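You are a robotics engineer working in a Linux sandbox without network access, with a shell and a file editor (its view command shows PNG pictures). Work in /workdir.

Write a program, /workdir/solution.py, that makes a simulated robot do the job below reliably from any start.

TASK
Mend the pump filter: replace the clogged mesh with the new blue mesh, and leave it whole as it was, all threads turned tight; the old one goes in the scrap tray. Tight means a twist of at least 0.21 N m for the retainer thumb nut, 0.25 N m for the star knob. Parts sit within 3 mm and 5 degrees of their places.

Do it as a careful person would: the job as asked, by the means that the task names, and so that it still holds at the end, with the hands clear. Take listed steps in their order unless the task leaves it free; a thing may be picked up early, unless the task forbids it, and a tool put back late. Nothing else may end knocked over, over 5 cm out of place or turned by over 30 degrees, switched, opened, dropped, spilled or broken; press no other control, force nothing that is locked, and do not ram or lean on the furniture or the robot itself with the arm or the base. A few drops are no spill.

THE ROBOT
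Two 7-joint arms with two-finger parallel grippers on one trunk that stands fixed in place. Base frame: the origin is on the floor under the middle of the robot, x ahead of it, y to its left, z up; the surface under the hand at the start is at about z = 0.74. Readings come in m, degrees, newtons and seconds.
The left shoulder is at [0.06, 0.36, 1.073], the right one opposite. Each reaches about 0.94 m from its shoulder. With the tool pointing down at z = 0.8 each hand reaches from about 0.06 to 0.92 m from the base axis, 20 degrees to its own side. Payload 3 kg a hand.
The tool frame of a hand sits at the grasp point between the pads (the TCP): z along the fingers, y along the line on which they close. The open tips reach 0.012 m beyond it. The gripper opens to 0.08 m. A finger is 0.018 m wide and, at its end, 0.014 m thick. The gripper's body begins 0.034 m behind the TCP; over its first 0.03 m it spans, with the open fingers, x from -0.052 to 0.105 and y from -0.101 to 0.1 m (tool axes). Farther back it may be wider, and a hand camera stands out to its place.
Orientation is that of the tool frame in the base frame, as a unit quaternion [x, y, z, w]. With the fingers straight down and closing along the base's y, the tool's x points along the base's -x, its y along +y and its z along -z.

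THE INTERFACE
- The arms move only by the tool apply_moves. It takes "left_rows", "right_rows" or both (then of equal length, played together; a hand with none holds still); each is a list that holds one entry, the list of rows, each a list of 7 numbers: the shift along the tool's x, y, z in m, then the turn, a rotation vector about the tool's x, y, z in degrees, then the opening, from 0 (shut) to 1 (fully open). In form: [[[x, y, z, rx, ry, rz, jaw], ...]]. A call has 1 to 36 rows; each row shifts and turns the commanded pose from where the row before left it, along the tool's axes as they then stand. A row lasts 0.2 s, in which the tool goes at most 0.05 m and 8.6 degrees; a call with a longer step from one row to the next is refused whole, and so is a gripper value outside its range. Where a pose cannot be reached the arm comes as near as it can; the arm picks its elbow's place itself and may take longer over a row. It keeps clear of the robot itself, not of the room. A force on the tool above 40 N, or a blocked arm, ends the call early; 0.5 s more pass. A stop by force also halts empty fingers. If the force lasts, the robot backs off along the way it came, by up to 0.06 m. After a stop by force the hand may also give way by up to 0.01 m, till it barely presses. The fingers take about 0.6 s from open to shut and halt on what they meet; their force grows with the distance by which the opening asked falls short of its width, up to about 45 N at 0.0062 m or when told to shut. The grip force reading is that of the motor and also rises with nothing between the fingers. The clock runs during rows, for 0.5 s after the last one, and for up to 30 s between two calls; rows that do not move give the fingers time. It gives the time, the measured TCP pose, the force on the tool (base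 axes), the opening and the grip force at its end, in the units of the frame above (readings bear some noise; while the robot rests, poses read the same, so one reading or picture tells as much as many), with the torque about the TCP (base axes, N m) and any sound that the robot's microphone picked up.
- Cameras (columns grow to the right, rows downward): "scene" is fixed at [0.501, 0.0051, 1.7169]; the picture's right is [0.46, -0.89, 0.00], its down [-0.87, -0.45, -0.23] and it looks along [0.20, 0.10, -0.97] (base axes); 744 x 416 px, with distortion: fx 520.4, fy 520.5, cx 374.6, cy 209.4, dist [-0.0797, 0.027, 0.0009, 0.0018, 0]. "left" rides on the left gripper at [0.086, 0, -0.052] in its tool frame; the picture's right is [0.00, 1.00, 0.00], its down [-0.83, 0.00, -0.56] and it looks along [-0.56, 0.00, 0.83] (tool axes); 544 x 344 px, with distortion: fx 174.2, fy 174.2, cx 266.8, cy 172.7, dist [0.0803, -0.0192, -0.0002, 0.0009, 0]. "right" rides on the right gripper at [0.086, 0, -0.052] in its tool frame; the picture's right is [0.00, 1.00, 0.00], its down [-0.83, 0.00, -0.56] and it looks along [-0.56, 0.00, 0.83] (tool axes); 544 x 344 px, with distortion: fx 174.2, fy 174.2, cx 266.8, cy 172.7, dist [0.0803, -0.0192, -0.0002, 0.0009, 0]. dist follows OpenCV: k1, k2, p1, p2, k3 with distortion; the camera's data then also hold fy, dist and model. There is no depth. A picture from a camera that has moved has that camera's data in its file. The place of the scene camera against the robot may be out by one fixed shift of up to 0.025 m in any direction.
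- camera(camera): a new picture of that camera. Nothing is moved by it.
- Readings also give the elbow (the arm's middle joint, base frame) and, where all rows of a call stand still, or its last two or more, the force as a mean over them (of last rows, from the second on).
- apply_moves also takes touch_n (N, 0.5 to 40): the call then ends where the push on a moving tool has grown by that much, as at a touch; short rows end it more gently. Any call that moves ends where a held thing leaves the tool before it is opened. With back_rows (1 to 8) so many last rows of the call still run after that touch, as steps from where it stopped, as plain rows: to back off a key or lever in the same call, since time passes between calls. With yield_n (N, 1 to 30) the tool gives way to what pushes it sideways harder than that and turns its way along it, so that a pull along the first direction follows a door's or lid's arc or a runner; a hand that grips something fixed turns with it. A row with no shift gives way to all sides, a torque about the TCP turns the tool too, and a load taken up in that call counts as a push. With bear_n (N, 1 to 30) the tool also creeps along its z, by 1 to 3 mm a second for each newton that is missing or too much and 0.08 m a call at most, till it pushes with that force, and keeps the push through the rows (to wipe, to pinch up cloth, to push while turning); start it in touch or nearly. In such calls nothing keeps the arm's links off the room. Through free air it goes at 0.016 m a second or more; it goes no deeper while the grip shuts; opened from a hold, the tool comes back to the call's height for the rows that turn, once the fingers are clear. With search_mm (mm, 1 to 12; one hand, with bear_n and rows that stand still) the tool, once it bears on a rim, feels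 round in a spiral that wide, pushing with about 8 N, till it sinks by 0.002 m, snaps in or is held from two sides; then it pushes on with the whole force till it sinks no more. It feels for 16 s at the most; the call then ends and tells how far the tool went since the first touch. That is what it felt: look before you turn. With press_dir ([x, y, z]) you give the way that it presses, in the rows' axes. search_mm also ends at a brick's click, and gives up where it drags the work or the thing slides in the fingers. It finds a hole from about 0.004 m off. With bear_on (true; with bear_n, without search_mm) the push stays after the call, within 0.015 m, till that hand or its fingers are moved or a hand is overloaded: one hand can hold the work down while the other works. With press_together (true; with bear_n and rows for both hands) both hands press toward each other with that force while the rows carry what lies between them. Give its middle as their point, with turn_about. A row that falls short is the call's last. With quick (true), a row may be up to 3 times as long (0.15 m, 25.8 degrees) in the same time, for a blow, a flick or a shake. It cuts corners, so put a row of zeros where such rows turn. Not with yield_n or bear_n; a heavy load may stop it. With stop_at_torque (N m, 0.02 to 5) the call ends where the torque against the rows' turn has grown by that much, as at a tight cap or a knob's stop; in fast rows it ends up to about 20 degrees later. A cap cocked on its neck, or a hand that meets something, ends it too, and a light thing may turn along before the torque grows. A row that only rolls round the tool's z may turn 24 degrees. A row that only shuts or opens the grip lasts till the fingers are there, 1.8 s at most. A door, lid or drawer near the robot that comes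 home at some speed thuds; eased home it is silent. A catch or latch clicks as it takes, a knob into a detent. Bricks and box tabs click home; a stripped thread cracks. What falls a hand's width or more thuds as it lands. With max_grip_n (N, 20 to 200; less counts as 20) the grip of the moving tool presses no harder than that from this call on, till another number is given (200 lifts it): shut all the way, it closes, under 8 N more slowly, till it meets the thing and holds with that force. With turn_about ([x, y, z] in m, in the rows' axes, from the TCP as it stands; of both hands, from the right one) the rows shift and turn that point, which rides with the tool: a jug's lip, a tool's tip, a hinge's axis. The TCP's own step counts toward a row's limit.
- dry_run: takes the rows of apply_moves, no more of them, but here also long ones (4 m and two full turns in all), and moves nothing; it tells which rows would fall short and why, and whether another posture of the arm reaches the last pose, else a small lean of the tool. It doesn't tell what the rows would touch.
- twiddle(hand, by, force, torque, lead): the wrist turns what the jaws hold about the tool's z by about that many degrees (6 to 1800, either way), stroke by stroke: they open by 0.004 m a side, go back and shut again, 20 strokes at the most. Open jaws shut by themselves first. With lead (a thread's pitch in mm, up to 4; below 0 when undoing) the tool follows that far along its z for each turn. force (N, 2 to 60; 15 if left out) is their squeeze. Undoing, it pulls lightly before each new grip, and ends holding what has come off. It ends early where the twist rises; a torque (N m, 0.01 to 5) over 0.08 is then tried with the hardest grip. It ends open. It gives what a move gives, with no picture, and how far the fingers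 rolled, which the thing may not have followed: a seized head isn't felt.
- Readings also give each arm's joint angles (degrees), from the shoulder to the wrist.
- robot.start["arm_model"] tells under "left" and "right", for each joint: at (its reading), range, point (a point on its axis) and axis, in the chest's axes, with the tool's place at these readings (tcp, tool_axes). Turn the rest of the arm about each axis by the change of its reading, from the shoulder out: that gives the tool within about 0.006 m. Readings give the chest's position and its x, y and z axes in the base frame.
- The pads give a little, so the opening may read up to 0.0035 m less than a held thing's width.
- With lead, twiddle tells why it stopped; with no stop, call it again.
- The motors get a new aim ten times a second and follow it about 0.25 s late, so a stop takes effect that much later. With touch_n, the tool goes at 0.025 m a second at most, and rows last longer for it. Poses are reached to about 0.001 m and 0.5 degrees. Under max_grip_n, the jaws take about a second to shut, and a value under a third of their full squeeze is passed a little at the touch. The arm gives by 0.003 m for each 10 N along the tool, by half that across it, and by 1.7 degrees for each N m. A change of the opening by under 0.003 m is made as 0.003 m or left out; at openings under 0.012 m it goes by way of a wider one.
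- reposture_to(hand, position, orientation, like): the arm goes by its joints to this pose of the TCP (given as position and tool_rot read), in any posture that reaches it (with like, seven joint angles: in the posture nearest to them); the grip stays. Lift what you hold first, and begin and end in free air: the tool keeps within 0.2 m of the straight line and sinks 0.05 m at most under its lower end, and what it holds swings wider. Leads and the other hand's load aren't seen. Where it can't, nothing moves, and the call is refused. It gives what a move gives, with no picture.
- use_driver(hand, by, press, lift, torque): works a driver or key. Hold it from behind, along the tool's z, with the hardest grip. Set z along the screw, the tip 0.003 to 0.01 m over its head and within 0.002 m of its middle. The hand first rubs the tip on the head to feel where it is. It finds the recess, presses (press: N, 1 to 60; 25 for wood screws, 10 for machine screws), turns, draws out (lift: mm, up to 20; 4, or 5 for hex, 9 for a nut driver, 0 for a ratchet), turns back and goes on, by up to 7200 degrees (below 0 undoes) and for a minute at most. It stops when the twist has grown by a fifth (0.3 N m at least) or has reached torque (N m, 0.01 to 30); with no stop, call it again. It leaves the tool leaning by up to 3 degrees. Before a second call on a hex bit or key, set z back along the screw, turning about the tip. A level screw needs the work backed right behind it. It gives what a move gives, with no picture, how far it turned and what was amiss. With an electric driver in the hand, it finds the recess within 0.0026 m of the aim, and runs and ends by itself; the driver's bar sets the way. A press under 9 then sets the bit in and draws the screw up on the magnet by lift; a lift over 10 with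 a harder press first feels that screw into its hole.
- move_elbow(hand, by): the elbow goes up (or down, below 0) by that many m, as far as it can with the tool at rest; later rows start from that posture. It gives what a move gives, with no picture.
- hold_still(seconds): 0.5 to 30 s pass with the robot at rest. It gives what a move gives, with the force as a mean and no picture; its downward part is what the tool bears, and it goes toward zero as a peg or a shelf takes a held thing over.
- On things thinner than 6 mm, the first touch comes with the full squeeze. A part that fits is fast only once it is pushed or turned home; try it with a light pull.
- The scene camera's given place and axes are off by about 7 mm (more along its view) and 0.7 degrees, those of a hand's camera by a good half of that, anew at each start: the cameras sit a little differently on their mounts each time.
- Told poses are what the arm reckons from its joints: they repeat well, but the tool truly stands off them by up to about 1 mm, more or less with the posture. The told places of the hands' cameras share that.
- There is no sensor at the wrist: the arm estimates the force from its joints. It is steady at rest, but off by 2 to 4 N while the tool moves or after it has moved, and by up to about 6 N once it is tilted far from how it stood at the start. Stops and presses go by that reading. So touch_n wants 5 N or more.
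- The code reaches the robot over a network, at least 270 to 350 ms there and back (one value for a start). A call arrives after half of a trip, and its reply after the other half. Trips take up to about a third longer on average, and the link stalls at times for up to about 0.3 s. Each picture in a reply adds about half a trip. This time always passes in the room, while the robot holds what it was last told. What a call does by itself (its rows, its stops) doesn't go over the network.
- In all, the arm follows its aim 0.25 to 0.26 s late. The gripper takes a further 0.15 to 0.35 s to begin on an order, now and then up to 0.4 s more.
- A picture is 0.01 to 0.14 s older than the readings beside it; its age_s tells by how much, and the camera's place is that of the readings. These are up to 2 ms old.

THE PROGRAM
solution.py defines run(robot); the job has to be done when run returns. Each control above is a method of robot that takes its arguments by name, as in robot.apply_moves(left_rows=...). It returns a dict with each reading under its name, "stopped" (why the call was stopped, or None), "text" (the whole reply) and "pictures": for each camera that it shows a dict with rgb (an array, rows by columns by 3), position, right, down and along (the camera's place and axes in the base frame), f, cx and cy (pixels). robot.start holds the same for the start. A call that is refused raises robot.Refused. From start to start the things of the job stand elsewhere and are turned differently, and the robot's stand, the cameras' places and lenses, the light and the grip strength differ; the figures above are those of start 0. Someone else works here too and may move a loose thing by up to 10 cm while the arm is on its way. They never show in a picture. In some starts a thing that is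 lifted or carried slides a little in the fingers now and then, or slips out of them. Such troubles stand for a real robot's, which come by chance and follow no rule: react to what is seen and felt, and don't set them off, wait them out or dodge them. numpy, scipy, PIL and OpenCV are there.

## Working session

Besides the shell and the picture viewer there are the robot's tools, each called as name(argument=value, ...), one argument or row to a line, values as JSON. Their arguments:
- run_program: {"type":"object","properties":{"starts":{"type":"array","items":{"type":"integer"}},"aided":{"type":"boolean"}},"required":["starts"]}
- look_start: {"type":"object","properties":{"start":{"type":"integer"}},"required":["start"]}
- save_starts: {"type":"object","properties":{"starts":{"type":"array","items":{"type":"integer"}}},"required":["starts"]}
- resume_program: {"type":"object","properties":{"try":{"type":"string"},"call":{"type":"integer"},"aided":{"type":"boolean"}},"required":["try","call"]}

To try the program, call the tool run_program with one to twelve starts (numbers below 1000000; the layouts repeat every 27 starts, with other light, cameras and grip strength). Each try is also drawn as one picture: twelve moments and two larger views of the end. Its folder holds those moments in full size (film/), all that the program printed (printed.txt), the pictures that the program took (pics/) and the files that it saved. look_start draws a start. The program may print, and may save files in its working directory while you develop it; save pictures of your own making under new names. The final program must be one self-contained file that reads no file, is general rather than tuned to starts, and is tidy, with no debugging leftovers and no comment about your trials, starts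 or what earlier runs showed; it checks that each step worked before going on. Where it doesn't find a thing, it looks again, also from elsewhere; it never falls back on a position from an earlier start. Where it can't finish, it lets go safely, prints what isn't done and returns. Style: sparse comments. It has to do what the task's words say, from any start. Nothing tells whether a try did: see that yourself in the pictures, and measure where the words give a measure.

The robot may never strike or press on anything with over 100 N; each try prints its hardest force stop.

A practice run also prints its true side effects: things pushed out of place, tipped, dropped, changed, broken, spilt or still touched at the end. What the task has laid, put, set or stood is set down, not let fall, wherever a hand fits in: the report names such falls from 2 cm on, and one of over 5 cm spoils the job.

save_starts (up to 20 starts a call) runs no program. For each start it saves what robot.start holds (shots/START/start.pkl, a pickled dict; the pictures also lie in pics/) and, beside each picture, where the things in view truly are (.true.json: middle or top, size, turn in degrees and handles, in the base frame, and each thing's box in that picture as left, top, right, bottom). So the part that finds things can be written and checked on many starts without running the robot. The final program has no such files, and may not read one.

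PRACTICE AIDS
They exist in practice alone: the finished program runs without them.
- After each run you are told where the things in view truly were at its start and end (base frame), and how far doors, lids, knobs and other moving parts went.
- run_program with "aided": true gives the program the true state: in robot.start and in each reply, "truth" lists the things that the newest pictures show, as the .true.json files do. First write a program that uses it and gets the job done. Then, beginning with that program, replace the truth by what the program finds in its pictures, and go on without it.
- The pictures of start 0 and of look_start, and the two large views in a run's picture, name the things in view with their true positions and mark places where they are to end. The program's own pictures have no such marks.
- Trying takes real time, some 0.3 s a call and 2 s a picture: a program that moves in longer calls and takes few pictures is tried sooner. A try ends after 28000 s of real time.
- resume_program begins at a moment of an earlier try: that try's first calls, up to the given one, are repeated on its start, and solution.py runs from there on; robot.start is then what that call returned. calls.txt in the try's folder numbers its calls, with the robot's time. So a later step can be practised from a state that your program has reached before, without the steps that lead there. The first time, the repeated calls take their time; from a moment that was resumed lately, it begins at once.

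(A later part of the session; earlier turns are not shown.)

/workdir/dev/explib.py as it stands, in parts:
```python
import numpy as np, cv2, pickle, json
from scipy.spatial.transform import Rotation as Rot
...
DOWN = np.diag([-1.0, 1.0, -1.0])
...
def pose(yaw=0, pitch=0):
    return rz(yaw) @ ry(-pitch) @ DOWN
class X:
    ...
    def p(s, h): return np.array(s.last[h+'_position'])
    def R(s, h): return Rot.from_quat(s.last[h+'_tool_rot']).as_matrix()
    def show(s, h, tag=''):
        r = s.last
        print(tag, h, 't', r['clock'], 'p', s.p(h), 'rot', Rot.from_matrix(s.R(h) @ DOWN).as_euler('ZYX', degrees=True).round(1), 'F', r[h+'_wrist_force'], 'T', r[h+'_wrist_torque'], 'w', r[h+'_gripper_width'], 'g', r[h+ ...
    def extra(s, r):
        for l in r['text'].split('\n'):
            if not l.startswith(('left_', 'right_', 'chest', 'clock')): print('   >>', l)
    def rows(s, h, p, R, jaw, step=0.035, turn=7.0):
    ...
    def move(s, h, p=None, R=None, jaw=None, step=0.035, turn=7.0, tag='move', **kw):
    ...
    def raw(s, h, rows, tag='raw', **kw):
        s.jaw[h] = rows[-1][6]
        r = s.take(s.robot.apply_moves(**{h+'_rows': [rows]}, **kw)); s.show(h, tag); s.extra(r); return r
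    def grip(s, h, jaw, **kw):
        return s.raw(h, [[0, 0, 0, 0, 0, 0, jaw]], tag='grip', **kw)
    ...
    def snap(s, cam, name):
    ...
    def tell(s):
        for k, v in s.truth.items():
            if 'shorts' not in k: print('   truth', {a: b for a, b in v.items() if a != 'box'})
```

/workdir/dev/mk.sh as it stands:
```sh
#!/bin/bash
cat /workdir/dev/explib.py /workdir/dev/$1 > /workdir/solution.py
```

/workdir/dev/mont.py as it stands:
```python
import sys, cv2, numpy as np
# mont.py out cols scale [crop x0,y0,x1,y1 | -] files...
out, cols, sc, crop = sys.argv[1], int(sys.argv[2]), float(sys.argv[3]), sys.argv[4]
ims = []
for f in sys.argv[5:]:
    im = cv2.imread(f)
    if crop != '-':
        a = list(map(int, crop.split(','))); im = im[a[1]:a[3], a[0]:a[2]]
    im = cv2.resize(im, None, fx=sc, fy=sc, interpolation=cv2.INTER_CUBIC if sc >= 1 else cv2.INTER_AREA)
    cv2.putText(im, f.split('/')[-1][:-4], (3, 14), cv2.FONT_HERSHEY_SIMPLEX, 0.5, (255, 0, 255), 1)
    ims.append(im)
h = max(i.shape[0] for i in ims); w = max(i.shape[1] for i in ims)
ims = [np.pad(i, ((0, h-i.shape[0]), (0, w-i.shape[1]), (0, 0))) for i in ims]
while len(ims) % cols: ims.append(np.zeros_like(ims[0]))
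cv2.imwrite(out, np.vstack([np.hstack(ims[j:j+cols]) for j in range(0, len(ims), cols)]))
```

resume_program(
  try="003_start0",
  call=8,
  aided=true,
)

```text
start 0: the program ran to its end; ended at 204 s after 9 calls; force stops 0; side effects: fl knob is still touched; picture: runs/004_start0/film.png
truly, at the start (base frame, m): pump filter block middle [0.72, -0.054, 0.817], turned -112.0 degrees; blue mesh middle [0.751, -0.234, 0.777], turned 110.0 degrees; filter bowl middle [0.72, -0.054, 0.83], turned -112.0 degrees; star knob middle [0.72, -0.054, 0.889], turned -112.0 degrees; scrap top [0.616, 0.223, 0.744], turned -82.0 degrees; scrap tray middle [0.616, 0.223, 0.752], turned -82.0 degrees; parts board middle [0.698, -0.339, 0.75], turned -92.0 degrees; white work shorts middle [0.694, 0.521, 0.773], its own corners (two of the hem, then the upper outer ends) [[0.648, 0.531, 0.741], [0.657, 0.402, 0.741], [0.761, 0.403, 0.746], [0.787, 0.551, 0.742]], the middle of its top edge [0.714, 0.445, 0.741], 18% lying open
truly, at the end (base frame, m): pump filter block middle [0.72, -0.054, 0.817], turned -112.0 degrees; blue mesh middle [0.751, -0.234, 0.777], turned 110.0 degrees; filter bowl middle [0.72, -0.054, 0.83], turned -112.0 degrees; star knob middle [0.72, -0.054, 0.931], turned -81.0 degrees; scrap top [0.616, 0.223, 0.744], turned -82.0 degrees; scrap tray middle [0.616, 0.223, 0.752], turned -82.0 degrees; pump filter leaflet middle [0.986, -0.001, 0.873], turned -96.0 degrees; parts board middle [0.698, -0.339, 0.75], turned -92.0 degrees; white work shorts middle [0.694, 0.521, 0.773], its own corners (two of the hem, then the upper outer ends) [[0.648, 0.531, 0.741], [0.657, 0.402, 0.741], [0.761, 0.403, 0.746], [0.787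, 0.551, 0.742]], the middle of its top edge [0.714, 0.445, 0.741], 18% lying open
0.0 q [-6.2, 31.4, 20.9, 107.9, 39.5, 35.8, -100.9] stop None
   >> left joints allow a turn about the tool's z of: [170.0, -230.0]
3.590033769607544
twiddle right t 151.8 p [ 0.7192 -0.0544  0.8996] rot [-126.1    0.2   -0.2] F [-1.5, 0.2, 0.6] T [0.21, -0.08, 0.06] w 0.0612 g 0.1 q [-3.8, 50.2, 39.7, 80.1, -33.5, 61.8, -192.4] stop None
   >> fingers rolled: -720.0
   >> strokes: 5
246.21024322509766
{'name': 'star knob', 'centre': [0.72, -0.054, 0.894], 'size': [0.042, 0.042, 0.019], 'yaw': 99.0, 'tilt': 0, 'foot_top_z': [0.885, 0.904]}
248.96905541419983
twiddle right t 199.7 p [ 0.7196 -0.0536  0.9065] rot [-125.5   -0.3    0.4] F [-1.6, -2.6, -1.0] T [0.34, -0.12, -0.15] w 0.0403 g 26.6 q [-3.3, 49.6, 39.5, 79.5, -33.4, 62.8, -192.9] stop it has come off its thread and is still held
   >> fingers rolled: -540.0
   >> strokes: 4
   >> stopped: it has come off its thread and is still held
445.55190896987915
{'name': 'star knob', 'centre': [0.72, -0.053, 0.901], 'size': [0.042, 0.042, 0.019], 'yaw': -81.0, 'tilt': 0, 'foot_top_z': [0.891, 0.911]}
448.167777299881
move right t 202.7 p [ 0.7195 -0.0545  0.9365] rot [-125.5   -0.3    0.3] F [-2.1, 0.0, -2.0] T [0.09, -0.19, -0.04] w 0.0401 g 44.1 q [-3.8, 47.4, 40.5, 78.8, -32.1, 65.5, -193.5] stop None
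   >> right joints allow a turn about the tool's z of: [340.0, -20.0]
   truth {'name': 'pump filter block', 'centre': [0.72, -0.054, 0.817], 'size': [0.16, 0.11, 0.154], 'yaw': -112.0, 'tilt': 0, 'foot_top_z': [0.74, 0.894]}
   truth {'name': 'blue mesh', 'centre': [0.751, -0.234, 0.777], 'size': [0.028, 0.028, 0.058], 'yaw': 110.0, 'tilt': 0, 'foot_top_z': [0.748, 0.806]}
   truth {'name': 'filter bowl', 'centre': [0.72, -0.054, 0.83], 'size': [0.052, 0.052, 0.099], 'yaw': -112.0, 'tilt': 0, 'foot_top_z': [0.781, 0.88]}
   truth {'name': 'star knob', 'centre': [0.72, -0.054, 0.931], 'size': [0.042, 0.042, 0.019], 'yaw': -81.0, 'tilt': 0, 'foot_top_z': [0.921, 0.94]}
   truth {'name': 'scrap', 'top': [0.616, 0.223, 0.744], 'size': [0.144, 0.104], 'yaw': -82.0}
   truth {'name': 'pump filter leaflet', 'centre': [0.986, -0.001, 0.873], 'size': [0.42, 0.193, 0.265], 'yaw': -96.0, 'tilt': 0, 'foot_top_z': [0.74, 1.005]}
   truth {'name': 'scrap tray', 'centre': [0.616, 0.223, 0.752], 'size': [0.15, 0.11, 0.025], 'yaw': -82.0, 'tilt': 0, 'foot_top_z': [0.74, 0.765]}
   truth {'name': 'parts board', 'centre': [0.698, -0.339, 0.75], 'size': [0.26, 0.28, 0.02], 'yaw': -92.0, 'tilt': 0, 'foot_top_z': [0.74, 0.76]}
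```

```bash
cd /workdir; d=$(ls -d runs/* | tail -1); echo $d; cat $d/printed.txt
```

```text
runs/004_start0
1798530994.8272464
move left t 85.3 p [0.7005 0.1591 0.9   ] rot [-80.5 -35.1   0.3] F [-1.4, -0.9, 0.4] T [0.2, -0.14, 0.04] w 0.0799 g 0.0 q [-6.2, 31.4, 20.9, 107.9, 39.5, 35.8, -100.9] stop None
   >> left joints allow a turn about the tool's z of: [170.0, -230.0]
3.590033769607544
twiddle right t 151.8 p [ 0.7192 -0.0544  0.8996] rot [-126.1    0.2   -0.2] F [-1.5, 0.2, 0.6] T [0.21, -0.08, 0.06] w 0.0612 g 0.1 q [-3.8, 50.2, 39.7, 80.1, -33.5, 61.8, -192.4] stop None
   >> fingers rolled: -720.0
   >> strokes: 5
246.21024322509766
{'name': 'star knob', 'centre': [0.72, -0.054, 0.894], 'size': [0.042, 0.042, 0.019], 'yaw': 99.0, 'tilt': 0, 'foot_top_z': [0.885, 0.904]}
248.96905541419983
twiddle right t 199.7 p [ 0.7196 -0.0536  0.9065] rot [-125.5   -0.3    0.4] F [-1.6, -2.6, -1.0] T [0.34, -0.12, -0.15] w 0.0403 g 26.6 q [-3.3, 49.6, 39.5, 79.5, -33.4, 62.8, -192.9] stop it has come off its thread and is still held
   >> fingers rolled: -540.0
   >> strokes: 4
   >> stopped: it has come off its thread and is still held
445.55190896987915
{'name': 'star knob', 'centre': [0.72, -0.053, 0.901], 'size': [0.042, 0.042, 0.019], 'yaw': -81.0, 'tilt': 0, 'foot_top_z': [0.891, 0.911]}
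448.167777299881
move right t 202.7 p [ 0.7195 -0.0545  0.9365] rot [-125.5   -0.3    0.3] F [-2.1, 0.0, -2.0] T [0.09, -0.19, -0.04] w 0.0401 g 44.1 q [-3.8, 47.4, 40.5, 78.8, -32.1, 65.5, -193.5] stop None
   >> right joints allow a turn about the tool's z of: [340.0, -20.0]
   truth {'name': 'pump filter block', 'centre': [0.72, -0.054, 0.817], 'size': [0.16, 0.11, 0.154], 'yaw': -112.0, 'tilt': 0, 'foot_top_z': [0.74, 0.894]}
   truth {'name': 'blue mesh', 'centre': [0.751, -0.234, 0.777], 'size': [0.028, 0.028, 0.058], 'yaw': 110.0, 'tilt': 0, 'foot_top_z': [0.748, 0.806]}
   truth {'name': 'filter bowl', 'centre': [0.72, -0.054, 0.83], 'size': [0.052, 0.052, 0.099], 'yaw': -112.0, 'tilt': 0, 'foot_top_z': [0.781, 0.88]}
   truth {'name': 'star knob', 'centre': [0.72, -0.054, 0.931], 'size': [0.042, 0.042, 0.019], 'yaw': -81.0, 'tilt': 0, 'foot_top_z': [0.921, 0.94]}
   truth {'name': 'scrap', 'top': [0.616, 0.223, 0.744], 'size': [0.144, 0.104], 'yaw': -82.0}
   truth {'name': 'pump filter leaflet', 'centre': [0.986, -0.001, 0.873], 'size': [0.42, 0.193, 0.265], 'yaw': -96.0, 'tilt': 0, 'foot_top_z': [0.74, 1.005]}
   truth {'name': 'scrap tray', 'centre': [0.616, 0.223, 0.752], 'size': [0.15, 0.11, 0.025], 'yaw': -82.0, 'tilt': 0, 'foot_top_z': [0.74, 0.765]}
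   truth {'name': 'parts board', 'centre': [0.698, -0.339, 0.75], 'size': [0.26, 0.28, 0.02], 'yaw': -92.0, 'tilt': 0, 'foot_top_z': [0.74, 0.76]}
```

```bash
cd /workdir/runs/004_start0; cat calls.txt; python3 /workdir/dev/mont.py /workdir/tmp/a.png 2 1.4 - x_l0.png x_l1.png x_lift.png x_liftr.png
```

```text
1 2.5 s apply_moves
2 3.0 s camera
3 4.6 s apply_moves
4 5.0 s camera
5 6.9 s apply_moves
6 8.2 s apply_moves
7 8.6 s camera
8 80.5 s twiddle
9 81.8 s hold_still
10 85.3 s apply_moves
11 151.8 s twiddle
12 152.2 s camera
13 199.7 s twiddle
14 200.1 s camera
15 202.7 s apply_moves
16 203.1 s camera
17 203.7 s camera
```

View /workdir/tmp/a.png

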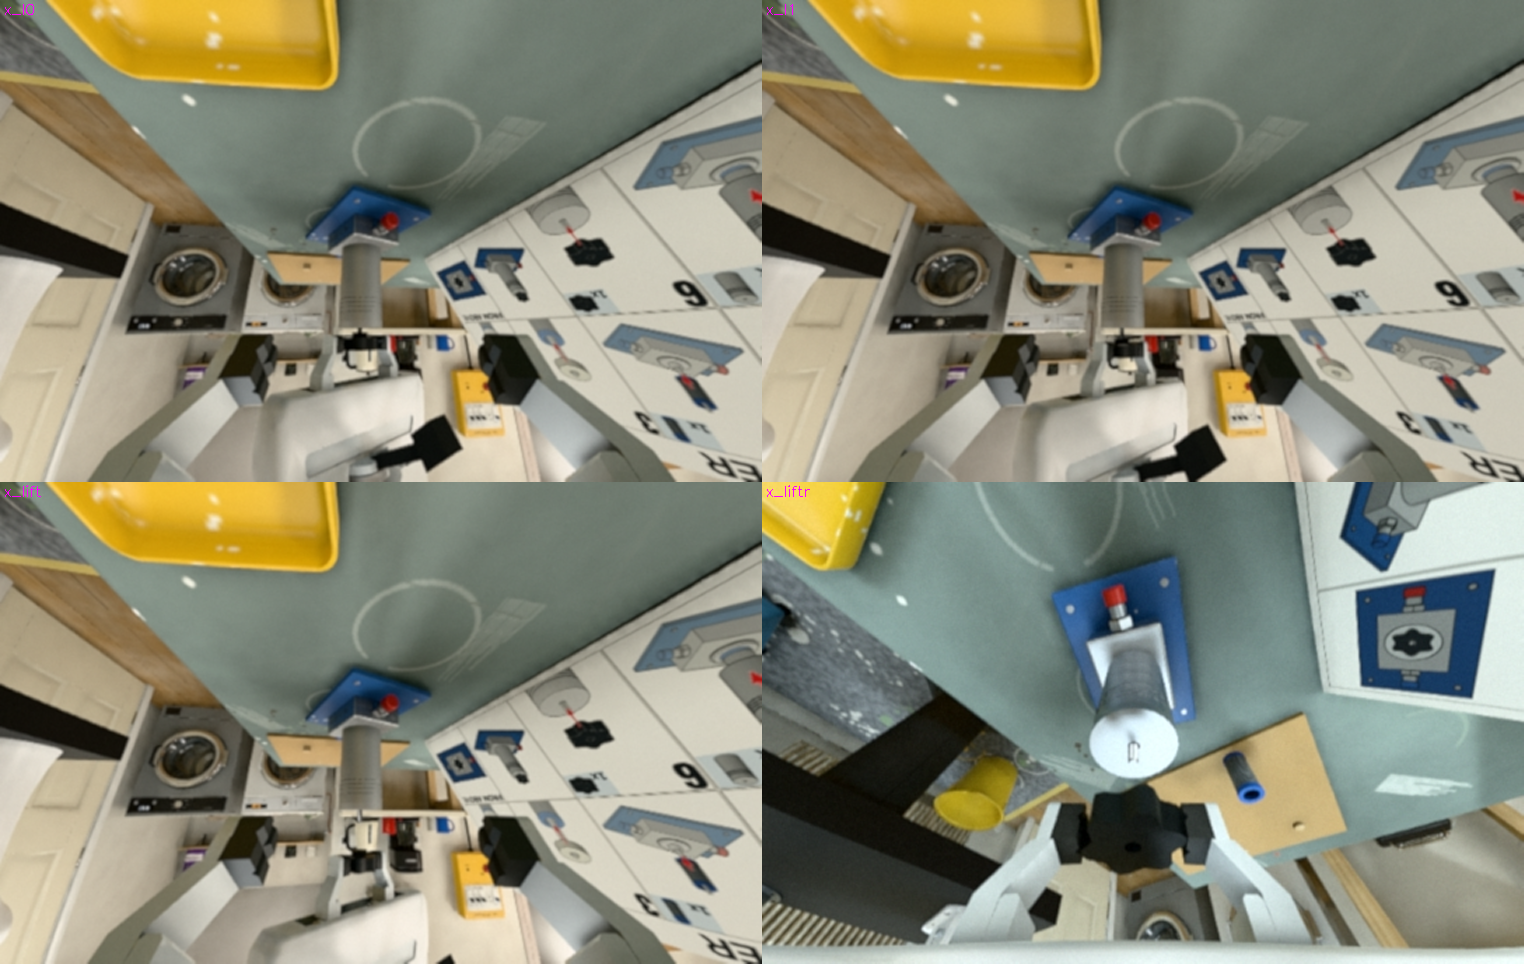

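```bash
cd /workdir && cat > dev/lay.py <<'EOF'
import pickle, json, numpy as np
L={}
for i in range(27):
    T={}
    for c in ('scene','left','right'):
        for th in json.load(open(f'/workdir/shots/{i}/pics/000_{c}.true.json'))['things']: T[th['name']]=th
    L[i]=T
if __name__=='__main__':
  for i,T in L.items():
    s=pickle.load(open(f'/workdir/shots/{i}/start.pkl','rb'))
    def d(n):
        if n not in T: return '   -   '
        c=np.array(T[n].get('centre',T[n].get('top')))
        return '(%.3f %6.3f y%4d R%.3f L%.3f)'%(c[0],c[1],T[n].get('yaw',0),np.hypot(c[0]-.06,c[1]+.36),np.hypot(c[0]-.06,c[1]-.36))
    lf=T.get('pump filter leaflet',{})
    print('%2d'%i,'blk',d('pump filter block'),'mesh',d('blue mesh')[:13],d('blue mesh')[20:26],'tray',d('scrap'),'brd',d('parts board')[:19],'leaf',lf.get('centre','')[:2],lf.get('yaw',''), s['chest position'][2])
EOF
python3 dev/lay.py
```

```text
 0 blk (0.720 -0.054 y-112 R0.727 L0.779) mesh (0.751 -0.234 R0.702 tray (0.616  0.223 y -82 R0.806 L0.573) brd (0.698 -0.339 y -92 leaf   1.073
 1 blk (0.786 -0.056 y -62 R0.787 L0.837) mesh (0.720 -0.316 R0.661 tray (0.753  0.171 y -86 R0.873 L0.718) brd    -    leaf   1.0731
 2 blk (0.816 -0.168 y-110 R0.780 L0.922) mesh (0.841 -0.331 R0.782 tray (0.831  0.159 y-109 R0.929 L0.797) brd    -    leaf   1.0728
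 3 blk (0.705 -0.208 y-112 R0.663 L0.859) mesh (0.711 -0.357 R0.651 tray (0.819  0.092 y -66 R0.883 L0.805) brd (0.789 -0.470 y -90 leaf   1.0728
 4 blk (0.737 -0.120 y -63 R0.718 L0.830) mesh (0.803 -0.338 R0.743 tray (0.760  0.114 y-107 R0.845 L0.742) brd (0.780 -0.446 y -87 leaf   1.073
 5 blk (0.720 -0.191 y -45 R0.681 L0.860) mesh (0.588 -0.480 R0.541 tray (0.776  0.089 y-127 R0.845 L0.766) brd    -    leaf   1.0732
 6 blk (0.724 -0.192 y-137 R0.685 L0.863) mesh (0.633 -0.447 R0.580 tray (0.770  0.151 y -81 R0.875 L0.740) brd    -    leaf   1.0733
 7 blk (0.773 -0.020 y -56 R0.790 L0.808) mesh (0.678 -0.266 R0.625 tray (0.695  0.247 y -70 R0.878 L0.645) brd (0.710 -0.357 y -86 leaf   1.0731
 8 blk (0.769  0.009 y -41 R0.799 L0.791) mesh (0.796 -0.231 R0.747 tray (0.840  0.232 y -57 R0.979 L0.790) brd (0.818 -0.305 y -77 leaf   1.0731
 9 blk (0.768 -0.093 y-109 R0.757 L0.841) mesh (0.690 -0.299 R0.633 tray (0.775  0.147 y-127 R0.877 L0.746) brd (0.690 -0.413 y -89 leaf   1.0728
10 blk (0.791 -0.027 y -49 R0.803 L0.827) mesh (0.695 -0.259 R0.643 tray (0.811  0.275 y-113 R0.983 L0.756) brd (0.827 -0.294 y -98 leaf   1.0731
11 blk (0.784 -0.129 y-126 R0.760 L0.874) mesh (0.725 -0.363 R0.665 tray (0.799  0.208 y-114 R0.932 L0.754) brd    -    leaf   1.0731
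12 blk (0.791 -0.092 y -91 R0.779 L0.859) mesh (0.807 -0.336 R0.747 tray (0.845  0.129 y-120 R0.925 L0.818) brd    -    leaf   1.0731
13 blk (0.723 -0.001 y -36 R0.754 L0.755) mesh (0.666 -0.246 R0.617 tray (0.854  0.293 y -88 R1.028 L0.797) brd (0.766 -0.273 y -96 leaf   1.0731
14 blk (0.729 -0.063 y -66 R0.732 L0.792) mesh (0.692 -0.372 R0.632 tray (0.786  0.178 y -84 R0.904 L0.748) brd (0.695 -0.427 y -93 leaf   1.0728
15 blk (0.734 -0.173 y-103 R0.699 L0.859) mesh (0.639 -0.336 R0.579 tray (0.660  0.201 y -72 R0.821 L0.621) brd (0.691 -0.430 y -88 leaf   1.073
16 blk (0.797 -0.074 y-119 R0.791 L0.855) mesh (0.821 -0.363 R0.761 tray (0.913  0.147 y-105 R0.992 L0.879) brd    -    leaf   1.073
17 blk (0.690 -0.078 y -54 R0.690 L0.767) mesh (0.664 -0.235 R0.617 tray (0.647  0.219 y-101 R0.825 L0.604) brd (0.708 -0.363 y -96 leaf   1.0729
18 blk (0.796 -0.135 y -65 R0.770 L0.887) mesh (0.854 -0.351 R0.794 tray (0.738  0.138 y -57 R0.841 L0.713) brd (0.781 -0.458 y -97 leaf   1.0728
19 blk (0.744 -0.058 y -65 R0.748 L0.802) mesh (0.578 -0.341 R0.518 tray (0.832  0.164 y -76 R0.933 L0.796) brd (0.718 -0.361 y -74 leaf   1.0732
20 blk (0.699  0.014 y-127 R0.740 L0.727) mesh (0.676 -0.247 R0.626 tray (0.733  0.242 y-105 R0.903 L0.683) brd    -    leaf   1.073
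21 blk (0.693  0.037 y -40 R0.747 L0.711) mesh (0.559 -0.209 R0.521 tray (0.623  0.242 y -88 R0.824 L0.575) brd (0.733 -0.253 y -93 leaf   1.0728
22 blk (0.762 -0.124 y -85 R0.741 L0.853) mesh (0.674 -0.489 R0.627 tray (0.760  0.161 y -78 R0.873 L0.728) brd    -    leaf   1.0731
23 blk (0.752 -0.089 y-105 R0.743 L0.825) mesh (0.703 -0.294 R0.646 tray (0.689  0.177 y -83 R0.827 L0.655) brd (0.722 -0.347 y -95 leaf   1.0727
24 blk (0.812 -0.150 y -71 R0.781 L0.909) mesh (0.660 -0.398 R0.601 tray (0.861  0.100 y -88 R0.924 L0.842) brd    -    leaf   1.0731
25 blk (0.700 -0.195 y -77 R0.661 L0.847) mesh (0.737 -0.395 R0.678 tray (0.691  0.121 y-103 R0.793 L0.675) brd (0.694 -0.472 y -91 leaf   1.073
26 blk (0.708 -0.144 y -43 R0.683 L0.821) mesh (0.697 -0.296 R0.640 tray (0.694  0.112 y -81 R0.790 L0.681) brd (0.713 -0.457 y -94 leaf   1.073
```

```bash
cd /workdir/dev && python3 - <<'EOF'
s=open('explib.py').read()
s=s.replace("import numpy as np, cv2, pickle, json","import numpy as np, cv2, pickle, json, time\nT0 = time.time()")
s=s.replace("print(tag, h, 't', r['clock']","print('[%.0f]' % (time.time()-T0), tag, h, 't', r['clock']")
s=s.replace("if not l.startswith(('left_', 'right_', 'chest', 'clock')):","if not l.startswith(('left_', 'right_', 'chest', 'clock')) and 'allow a turn' not in l:")
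s+='''    def q7(s, h): return s.last[h+'_joint angles'][6]
    def roll(s, h, deg, dz=0.0, jaw=None, step=24.0, tail=0, **kw):
        n = int(np.ceil(abs(deg)/step))
        if jaw is None: jaw = s.jaw[h]
        return s.raw(h, [[0, 0, dz/n, 0, 0, deg/n, jaw]]*n + [[0, 0, 0, 0, 0, 0, jaw]]*tail, tag='roll', **kw)
    def yaw(s, h): return Rot.from_matrix(s.R(h) @ DOWN).as_euler('ZYX', degrees=True)[0]
'''
open('explib.py','w').write(s)
EOF
cat > e3.py <<'EOF'
def run(robot):
    x = X(robot); print(T0); h = 'right'
    c = np.array(x.truth['star knob']['centre'])
    x.move(h, [c[0], c[1], 0.95], pose(0))
    x.roll(h, 100 - x.q7(h))
    x.move(h, [c[0], c[1], 0.895], pose(x.yaw(h)))
    y0 = x.yaw(h); z = 0.895
    for i in range(10):
        x.grip(h, 0.0, max_grip_n=30)
        x.roll(h, -300, dz=-0.00083)
        z += 0.00083
        if i >= 5:
            r = x.move(h, x.p(h) + [0, 0, 0.006], step=0.003, touch_n=8)
            if not r['stopped']: break
        x.grip(h, 0.7)
        x.roll(h, 300)
        x.move(h, [c[0], c[1], z], pose(y0))
    x.move(h, [c[0], c[1], 0.95], step=0.01)
    x.roll(h, 28 - x.q7(h))
    x.snap(h, 'knob_off'); x.tell()
    m = np.array(x.truth['blue mesh']['centre'])
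    pk = np.array([0.62, c[1] - 0.02]) if c[0] > 0.76 else np.array([0.66, c[1] + 0.14])
    x.move(h, [*pk, 0.95], pose(0))
    x.move(h, [*pk, 0.775], pose(0))
    x.move(h, [*pk, 0.745], pose(0), step=0.005, touch_n=6)
    x.grip(h, 0.75)
    x.move(h, [*pk, 0.95], pose(0))
    x.move(h, [c[0], c[1], 0.95], pose(0), jaw=1.0)
    x.snap(h, 'bowl_above')
    x.move(h, [c[0], c[1], 0.872], pose(0))
    x.snap(h, 'bowl_at')
    x.grip(h, 0.0, max_grip_n=30)
    x.move(h, [c[0], c[1], 0.89], pose(0), step=0.005, touch_n=20)
    x.move(h, [c[0], c[1], 1.00], pose(0), step=0.02)
    x.snap(h, 'bowl_up')
    x.move(h, [c[0]-0.03, c[1]-0.10, 1.00], pose(0), step=0.02)
    x.snap(h, 'bowl_side'); x.snap('scene', 'scene')
    x.move('left', [c[0]-0.03, c[1]+0.10, 0.88], pose(-70, 35))
    x.snap('left', 'inner')
    x.tell()
EOF
./mk.sh e3.py
```

```text
(no output)
```

run_program(
  starts=[0,10,17],
  aided=true,
)

```text
start 0: the program ran to its end; ended at 137 s after 64 calls; force stops 0; side effects: fl bowl is still touched; picture: runs/005_start0/film.png
truly, at the start (base frame, m): pump filter block middle [0.72, -0.054, 0.817], turned -112.0 degrees; blue mesh middle [0.751, -0.234, 0.777], turned 110.0 degrees; filter bowl middle [0.72, -0.054, 0.83], turned -112.0 degrees; star knob middle [0.72, -0.054, 0.889], turned -112.0 degrees; scrap top [0.616, 0.223, 0.744], turned -82.0 degrees; scrap tray middle [0.616, 0.223, 0.752], turned -82.0 degrees; parts board middle [0.698, -0.339, 0.75], turned -92.0 degrees; white work shorts middle [0.694, 0.521, 0.773], its own corners (two of the hem, then the upper outer ends) [[0.648, 0.531, 0.741], [0.657, 0.402, 0.741], [0.761, 0.403, 0.746], [0.787, 0.551, 0.742]], the middle of its top edge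 [0.714, 0.445, 0.741], 18% lying open
truly, at the end (base frame, m): pump filter block middle [0.72, -0.054, 0.817], turned -112.0 degrees; blue mesh middle [0.751, -0.234, 0.777], turned 110.0 degrees; mesh retainer middle [0.72, -0.054, 0.85], turned -112.0 degrees; filter bowl middle [0.69, -0.154, 0.959], turned -112.0 degrees; retainer thumb nut middle [0.72, -0.054, 0.862], turned -112.0 degrees; star knob middle [0.66, 0.086, 0.749], turned -104.0 degrees; clogged mesh middle [0.72, -0.054, 0.816], turned -112.0 degrees; scrap top [0.616, 0.223, 0.744], turned -82.0 degrees; scrap tray middle [0.616, 0.223, 0.752], turned -82.0 degrees; pump filter leaflet middle [0.986, -0.001, 0.873], turned -96.0 degrees; parts board middle [0.698, -0.339, 0.75], turned -92.0 degrees
[ 0.  -0.1 -0.3] F [-2.9, 2.4, -0.1] T [-0.11, -0.23, -0.12] w 0.0513 g 27.1 q [19.8, 44.9, 6.7, 81.6, -6.2, 53.9, 28.2] stop None
[443] move right t 126.8 p [ 0.7205 -0.0538  0.8899] rot [0.  0.1 0.2] F [-1.9, 1.8, -1.9] T [0.04, -0.11, -0.18] w 0.0513 g 27.3 q [19.5, 43.5, 7.0, 81.2, -5.6, 55.6, 27.8] stop None
[450] move right t 128.8 p [ 0.7204 -0.0541  0.9993] rot [-0.1  0.2 -0.2] F [-1.6, -0.4, -2.1] T [0.02, -0.1, 0.05] w 0.0513 g 27.4 q [19.6, 36.7, 7.4, 76.1, -4.9, 67.8, 27.4] stop None
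[459] move right t 131.5 p [ 0.6896 -0.1539  0.9995] rot [ 0.   0.  -0.1] F [-2.6, -0.2, -0.9] T [0.17, -0.24, 0.09] w 0.0513 g 27.4 q [12.7, 23.6, 6.2, 96.9, -3.0, 59.7, 20.0] stop None
[471] move left t 136.1 p [0.6902 0.0464 0.8803] rot [-69.9 -35.1  -0. ] F [-0.5, 0.7, 1.0] T [0.12, -0.18, -0.13] w 0.0799 g 0.0 q [-2.9, 38.4, 30.8, 107.6, 28.8, 17.3, -77.7] stop None
   truth {'name': 'pump filter block', 'centre': [0.72, -0.054, 0.817], 'size': [0.16, 0.11, 0.154], 'yaw': -112.0, 'tilt': 0, 'foot_top_z': [0.74, 0.894]}
   truth {'name': 'blue mesh', 'centre': [0.751, -0.234, 0.777], 'size': [0.028, 0.028, 0.058], 'yaw': 110.0, 'tilt': 0, 'foot_top_z': [0.748, 0.806]}
   truth {'name': 'filter bowl', 'centre': [0.69, -0.154, 0.959], 'size': [0.052, 0.052, 0.099], 'yaw': -112.0, 'tilt': 0, 'foot_top_z': [0.909, 1.008]}
   truth {'name': 'star knob', 'centre': [0.66, 0.086, 0.749], 'size': [0.042, 0.042, 0.019], 'yaw': -104.0, 'tilt': 0, 'foot_top_z': [0.74, 0.759]}
   truth {'name': 'scrap', 'top': [0.616, 0.223, 0.744], 'size': [0.144, 0.104], 'yaw': -82.0}
   truth {'name': 'scrap tray', 'centre': [0.616, 0.223, 0.752], 'size': [0.15, 0.11, 0.025], 'yaw': -82.0, 'tilt': 0, 'foot_top_z': [0.74, 0.765]}
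   truth {'name': 'parts board', 'centre': [0.698, -0.339, 0.75], 'size': [0.26, 0.28, 0.02], 'yaw': -92.0, 'tilt': 0, 'foot_top_z': [0.74, 0.76]}
   truth {'name': 'pump filter leaflet', 'centre': [0.986, -0.001, 0.873], 'size': [0.42, 0.193, 0.265], 'yaw': -96.0, 'tilt': 0, 'foot_top_z': [0.74, 1.005]}
   truth {'name': 'mesh retainer', 'centre': [0.72, -0.054, 0.85], 'size': [0.032, 0.032, 0.01], 'yaw': -112.0, 'tilt': 0, 'foot_top_z': [0.845, 0.855]}
   truth {'name': 'retainer thumb nut', 'centre': [0.72, -0.054, 0.862], 'size': [0.028, 0.028, 0.014], 'yaw': -112.0, 'tilt': 0, 'foot_top_z': [0.855, 0.869]}
   truth {'name': 'clogged mesh', 'centre': [0.72, -0.054, 0.816], 'size': [0.028, 0.028, 0.058], 'yaw': -112.0, 'tilt': 0, 'foot_top_z': [0.787, 0.845]}

start 10: the program ran to its end; ended at 136 s after 64 calls; force stops 0; side effects: fl knob on the floor; fl bowl is still touched; fl knob does not stay where it was left; picture: runs/005_start10/film.png
truly, at the start (base frame, m): pump filter block middle [0.791, -0.027, 0.817], turned -49.0 degrees; blue mesh middle [0.695, -0.259, 0.777], turned 65.0 degrees; filter bowl middle [0.791, -0.027, 0.83], turned -49.0 degrees; star knob middle [0.791, -0.027, 0.889], turned -49.0 degrees; scrap top [0.811, 0.275, 0.744], turned -113.0 degrees; parts board middle [0.827, -0.294, 0.75], turned -98.0 degrees; scrap tray middle [0.811, 0.275, 0.752], turned -113.0 degrees
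truly, at the end (base frame, m): pump filter block middle [0.773, -0.031, 0.817], turned -36.0 degrees; blue mesh middle [0.695, -0.259, 0.777], turned 65.0 degrees; mesh retainer middle [0.773, -0.031, 0.85], turned -36.0 degrees; filter bowl middle [0.751, -0.127, 0.952], turned -52.0 degrees; retainer thumb nut middle [0.773, -0.031, 0.862], turned -36.0 degrees; clogged mesh middle [0.773, -0.031, 0.816], turned -36.0 degrees; scrap top [0.811, 0.275, 0.744], turned -113.0 degrees; scrap tray middle [0.811, 0.275, 0.752], turned -113.0 degrees; parts board middle [0.827, -0.294, 0.75], turned -98.0 degrees; folded work shorts middle [0.795, 0.363, 0.642], turned -91.0 degrees; pump filter leaflet middle [1.119, -0.115, 0.873], turned -85.0 degrees; wiper bar middle [0.745, 0.15, 0.476], turned -90.0 degrees; rail thumb nut middle [0.685, 0.067, 0.467], turned -90.0 degrees; rail thumb nut middle [0.685, 0.007, 0.467], turned -90.0 degrees; idler roller middle [0.745, 0.198, 0.474], turned -90.0 degrees; parts board middle [0.8, -0.023, 0.46], turned -90.0 degrees
 stretched; short by 0.009 m and 0.0 degrees)
[447] move right t 131.2 p [ 0.7611 -0.127   0.9982] rot [0.2 0.3 0.1] F [0.7, 0.0, -2.2] T [0.16, 0.16, -0.1] w 0.0514 g 29.2 q [18.1, 39.2, 0.3, 71.7, 0.0, 69.4, 18.2] stop None
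[466] move left t 135.6 p [0.7608 0.0726 0.8811] rot [-69.7 -34.9  -0.1] F [-0.4, -2.0, 1.0] T [0.13, 0.09, 0.06] w 0.0799 g 0.1 q [-4.4, 46.5, 29.1, 92.9, 19.0, 25.6, -72.8] stop None
   truth {'name': 'pump filter block', 'centre': [0.773, -0.031, 0.817], 'size': [0.16, 0.11, 0.154], 'yaw': -36.0, 'tilt': 0, 'foot_top_z': [0.74, 0.894]}
   truth {'name': 'blue mesh', 'centre': [0.695, -0.259, 0.777], 'size': [0.028, 0.028, 0.058], 'yaw': 65.0, 'tilt': 0, 'foot_top_z': [0.748, 0.806]}
   truth {'name': 'filter bowl', 'centre': [0.751, -0.127, 0.952], 'size': [0.052, 0.052, 0.099], 'yaw': -52.0, 'tilt': 15, 'foot_top_z': [0.895, 1.009]}
   truth {'name': 'star knob', 'centre': [0.326, -0.182, -1.142], 'size': [0.042, 0.042, 0.019], 'yaw': -43.0, 'tilt': 0, 'foot_top_z': [-1.152, -1.133]}
   truth {'name': 'scrap', 'top': [0.811, 0.275, 0.744], 'size': [0.144, 0.104], 'yaw': -113.0}
   truth {'name': 'parts board', 'centre': [0.8, -0.023, 0.46], 'size': [0.26, 0.28, 0.016], 'yaw': -90.0, 'tilt': 0, 'foot_top_z': [0.452, 0.468]}
   truth {'name': 'scrap tray', 'centre': [0.811, 0.275, 0.752], 'size': [0.15, 0.11, 0.025], 'yaw': -113.0, 'tilt': 0, 'foot_top_z': [0.74, 0.765]}
   truth {'name': 'pump filter leaflet', 'centre': [1.119, -0.115, 0.873], 'size': [0.42, 0.193, 0.265], 'yaw': -85.0, 'tilt': 0, 'foot_top_z': [0.74, 1.005]}
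   truth {'name': 'rail thumb nut', 'centre': [0.685, 0.007, 0.467], 'size': [0.026, 0.026, 0.014], 'yaw': -90.0, 'tilt': 0, 'foot_top_z': [0.46, 0.474]}
   truth {'name': 'wiper bar', 'centre': [0.745, 0.15, 0.476], 'size': [0.01, 0.159, 0.026], 'yaw': -90.0, 'tilt': 0, 'foot_top_z': [0.463, 0.489]}
   truth {'name': 'idler roller', 'centre': [0.745, 0.198, 0.474], 'size': [0.016, 0.016, 0.152], 'yaw': -90.0, 'tilt': 90, 'foot_top_z': [0.466, 0.482]}
   truth {'name': 'clogged mesh', 'centre': [0.773, -0.031, 0.816], 'size': [0.028, 0.028, 0.058], 'yaw': -36.0, 'tilt': 0, 'foot_top_z': [0.787, 0.845]}
   truth {'name': 'mesh retainer', 'centre': [0.773, -0.031, 0.85], 'size': [0.032, 0.032, 0.01], 'yaw': -36.0, 'tilt': 0, 'foot_top_z': [0.845, 0.855]}
   truth {'name': 'retainer thumb nut', 'centre': [0.773, -0.031, 0.862], 'size': [0.028, 0.028, 0.014], 'yaw': -36.0, 'tilt': 0, 'foot_top_z': [0.855, 0.869]}

start 17: the program ran to its end; ended at 127 s after 64 calls; force stops 0; side effects: fl bowl is still touched; picture: runs/005_start17/film.png
truly, at the start (base frame, m): pump filter block middle [0.69, -0.078, 0.817], turned -54.0 degrees; blue mesh middle [0.664, -0.235, 0.777], turned -29.0 degrees; filter bowl middle [0.69, -0.078, 0.83], turned -54.0 degrees; star knob middle [0.69, -0.078, 0.889], turned -54.0 degrees; scrap top [0.647, 0.219, 0.744], turned -101.0 degrees; scrap tray middle [0.647, 0.219, 0.752], turned -101.0 degrees; parts board middle [0.708, -0.363, 0.75], turned -96.0 degrees; white work shorts middle [0.694, 0.521, 0.773], its own corners (two of the hem, then the upper outer ends) [[0.648, 0.531, 0.741], [0.657, 0.402, 0.741], [0.761, 0.403, 0.746], [0.787, 0.551, 0.742]], the middle of its top edge [0.714, 0.445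, 0.741], 18% lying open; folded work shorts middle [0.7, 0.319, 0.658], turned -89.0 degrees; folded work shorts middle [0.695, 0.313, 0.642], turned -91.0 degrees
truly, at the end (base frame, m): pump filter block middle [0.69, -0.078, 0.817], turned -54.0 degrees; blue mesh middle [0.664, -0.235, 0.777], turned -29.0 degrees; mesh retainer middle [0.69, -0.078, 0.85], turned -54.0 degrees; filter bowl middle [0.66, -0.177, 0.959], turned -54.0 degrees; retainer thumb nut middle [0.69, -0.078, 0.862], turned -54.0 degrees; star knob middle [0.659, 0.063, 0.749], turned -44.0 degrees; clogged mesh middle [0.69, -0.078, 0.816], turned -54.0 degrees; scrap top [0.647, 0.219, 0.744], turned -101.0 degrees; scrap tray middle [0.647, 0.219, 0.752], turned -101.0 degrees; pump filter leaflet middle [0.962, 0.022, 0.873], turned -90.0 degrees; parts board middle [0.708, -0.363, 0.75], turned -96.0 degrees; folded work shorts middle [0.7, 0.319, 0.658], turned -89.0 degrees; folded work shorts middle [0.695, 0.313, 0.642], turned -91.0 degrees; wiper bar middle [0.645, 0.101, 0.476], turned -90.0 degrees; keeper rail middle [0.678, -0.072, 0.472], turned -90.0 degrees; idler roller middle [0.645, 0.149, 0.474], turned -90.0 degrees
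 [0.7, 1.1, 0.4] T [0.12, 0.16, 0.08] w 0.0801 g 0.1 q [-3.4, 37.2, 34.3, 112.1, 26.8, 12.9, -74.2] stop None
   truth {'name': 'pump filter block', 'centre': [0.69, -0.078, 0.817], 'size': [0.16, 0.11, 0.154], 'yaw': -54.0, 'tilt': 0, 'foot_top_z': [0.74, 0.894]}
   truth {'name': 'blue mesh', 'centre': [0.664, -0.235, 0.777], 'size': [0.028, 0.028, 0.058], 'yaw': -29.0, 'tilt': 0, 'foot_top_z': [0.748, 0.806]}
   truth {'name': 'filter bowl', 'centre': [0.66, -0.177, 0.959], 'size': [0.052, 0.052, 0.099], 'yaw': -54.0, 'tilt': 0, 'foot_top_z': [0.909, 1.008]}
   truth {'name': 'star knob', 'centre': [0.659, 0.063, 0.749], 'size': [0.042, 0.042, 0.019], 'yaw': -44.0, 'tilt': 0, 'foot_top_z': [0.74, 0.759]}
   truth {'name': 'scrap', 'top': [0.647, 0.219, 0.744], 'size': [0.144, 0.104], 'yaw': -101.0}
   truth {'name': 'scrap tray', 'centre': [0.647, 0.219, 0.752], 'size': [0.15, 0.11, 0.025], 'yaw': -101.0, 'tilt': 0, 'foot_top_z': [0.74, 0.765]}
   truth {'name': 'parts board', 'centre': [0.708, -0.363, 0.75], 'size': [0.26, 0.28, 0.02], 'yaw': -96.0, 'tilt': 0, 'foot_top_z': [0.74, 0.76]}
   truth {'name': 'pump filter leaflet', 'centre': [0.962, 0.022, 0.873], 'size': [0.42, 0.193, 0.265], 'yaw': -90.0, 'tilt': 0, 'foot_top_z': [0.74, 1.005]}
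   truth {'name': 'keeper rail', 'centre': [0.678, -0.072, 0.472], 'size': [0.256, 0.016, 0.008], 'yaw': -90.0, 'tilt': 0, 'foot_top_z': [0.468, 0.476]}
   truth {'name': 'wiper bar', 'centre': [0.645, 0.101, 0.476], 'size': [0.01, 0.159, 0.026], 'yaw': -90.0, 'tilt': 0, 'foot_top_z': [0.463, 0.489]}
   truth {'name': 'idler roller', 'centre': [0.645, 0.149, 0.474], 'size': [0.016, 0.016, 0.152], 'yaw': -90.0, 'tilt': 90, 'foot_top_z': [0.466, 0.482]}
   truth {'name': 'press roller', 'centre': [0.645, 0.243, 0.476], 'size': [0.02, 0.02, 0.152], 'yaw': -90.0, 'tilt': 90, 'foot_top_z': [0.466, 0.486]}
   truth {'name': 'ribbed paste roller', 'centre': [0.645, 0.301, 0.488], 'size': [0.043, 0.043, 0.152], 'yaw': -90.0, 'tilt': 90, 'foot_top_z': [0.466, 0.509]}
   truth {'name': 'mesh retainer', 'centre': [0.69, -0.078, 0.85], 'size': [0.032, 0.032, 0.01], 'yaw': -54.0, 'tilt': 0, 'foot_top_z': [0.845, 0.855]}
   truth {'name': 'retainer thumb nut', 'centre': [0.69, -0.078, 0.862], 'size': [0.028, 0.028, 0.014], 'yaw': -54.0, 'tilt': 0, 'foot_top_z': [0.855, 0.869]}
   truth {'name': 'clogged mesh', 'centre': [0.69, -0.078, 0.816], 'size': [0.028, 0.028, 0.058], 'yaw': -54.0, 'tilt': 0, 'foot_top_z': [0.787, 0.845]}
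```

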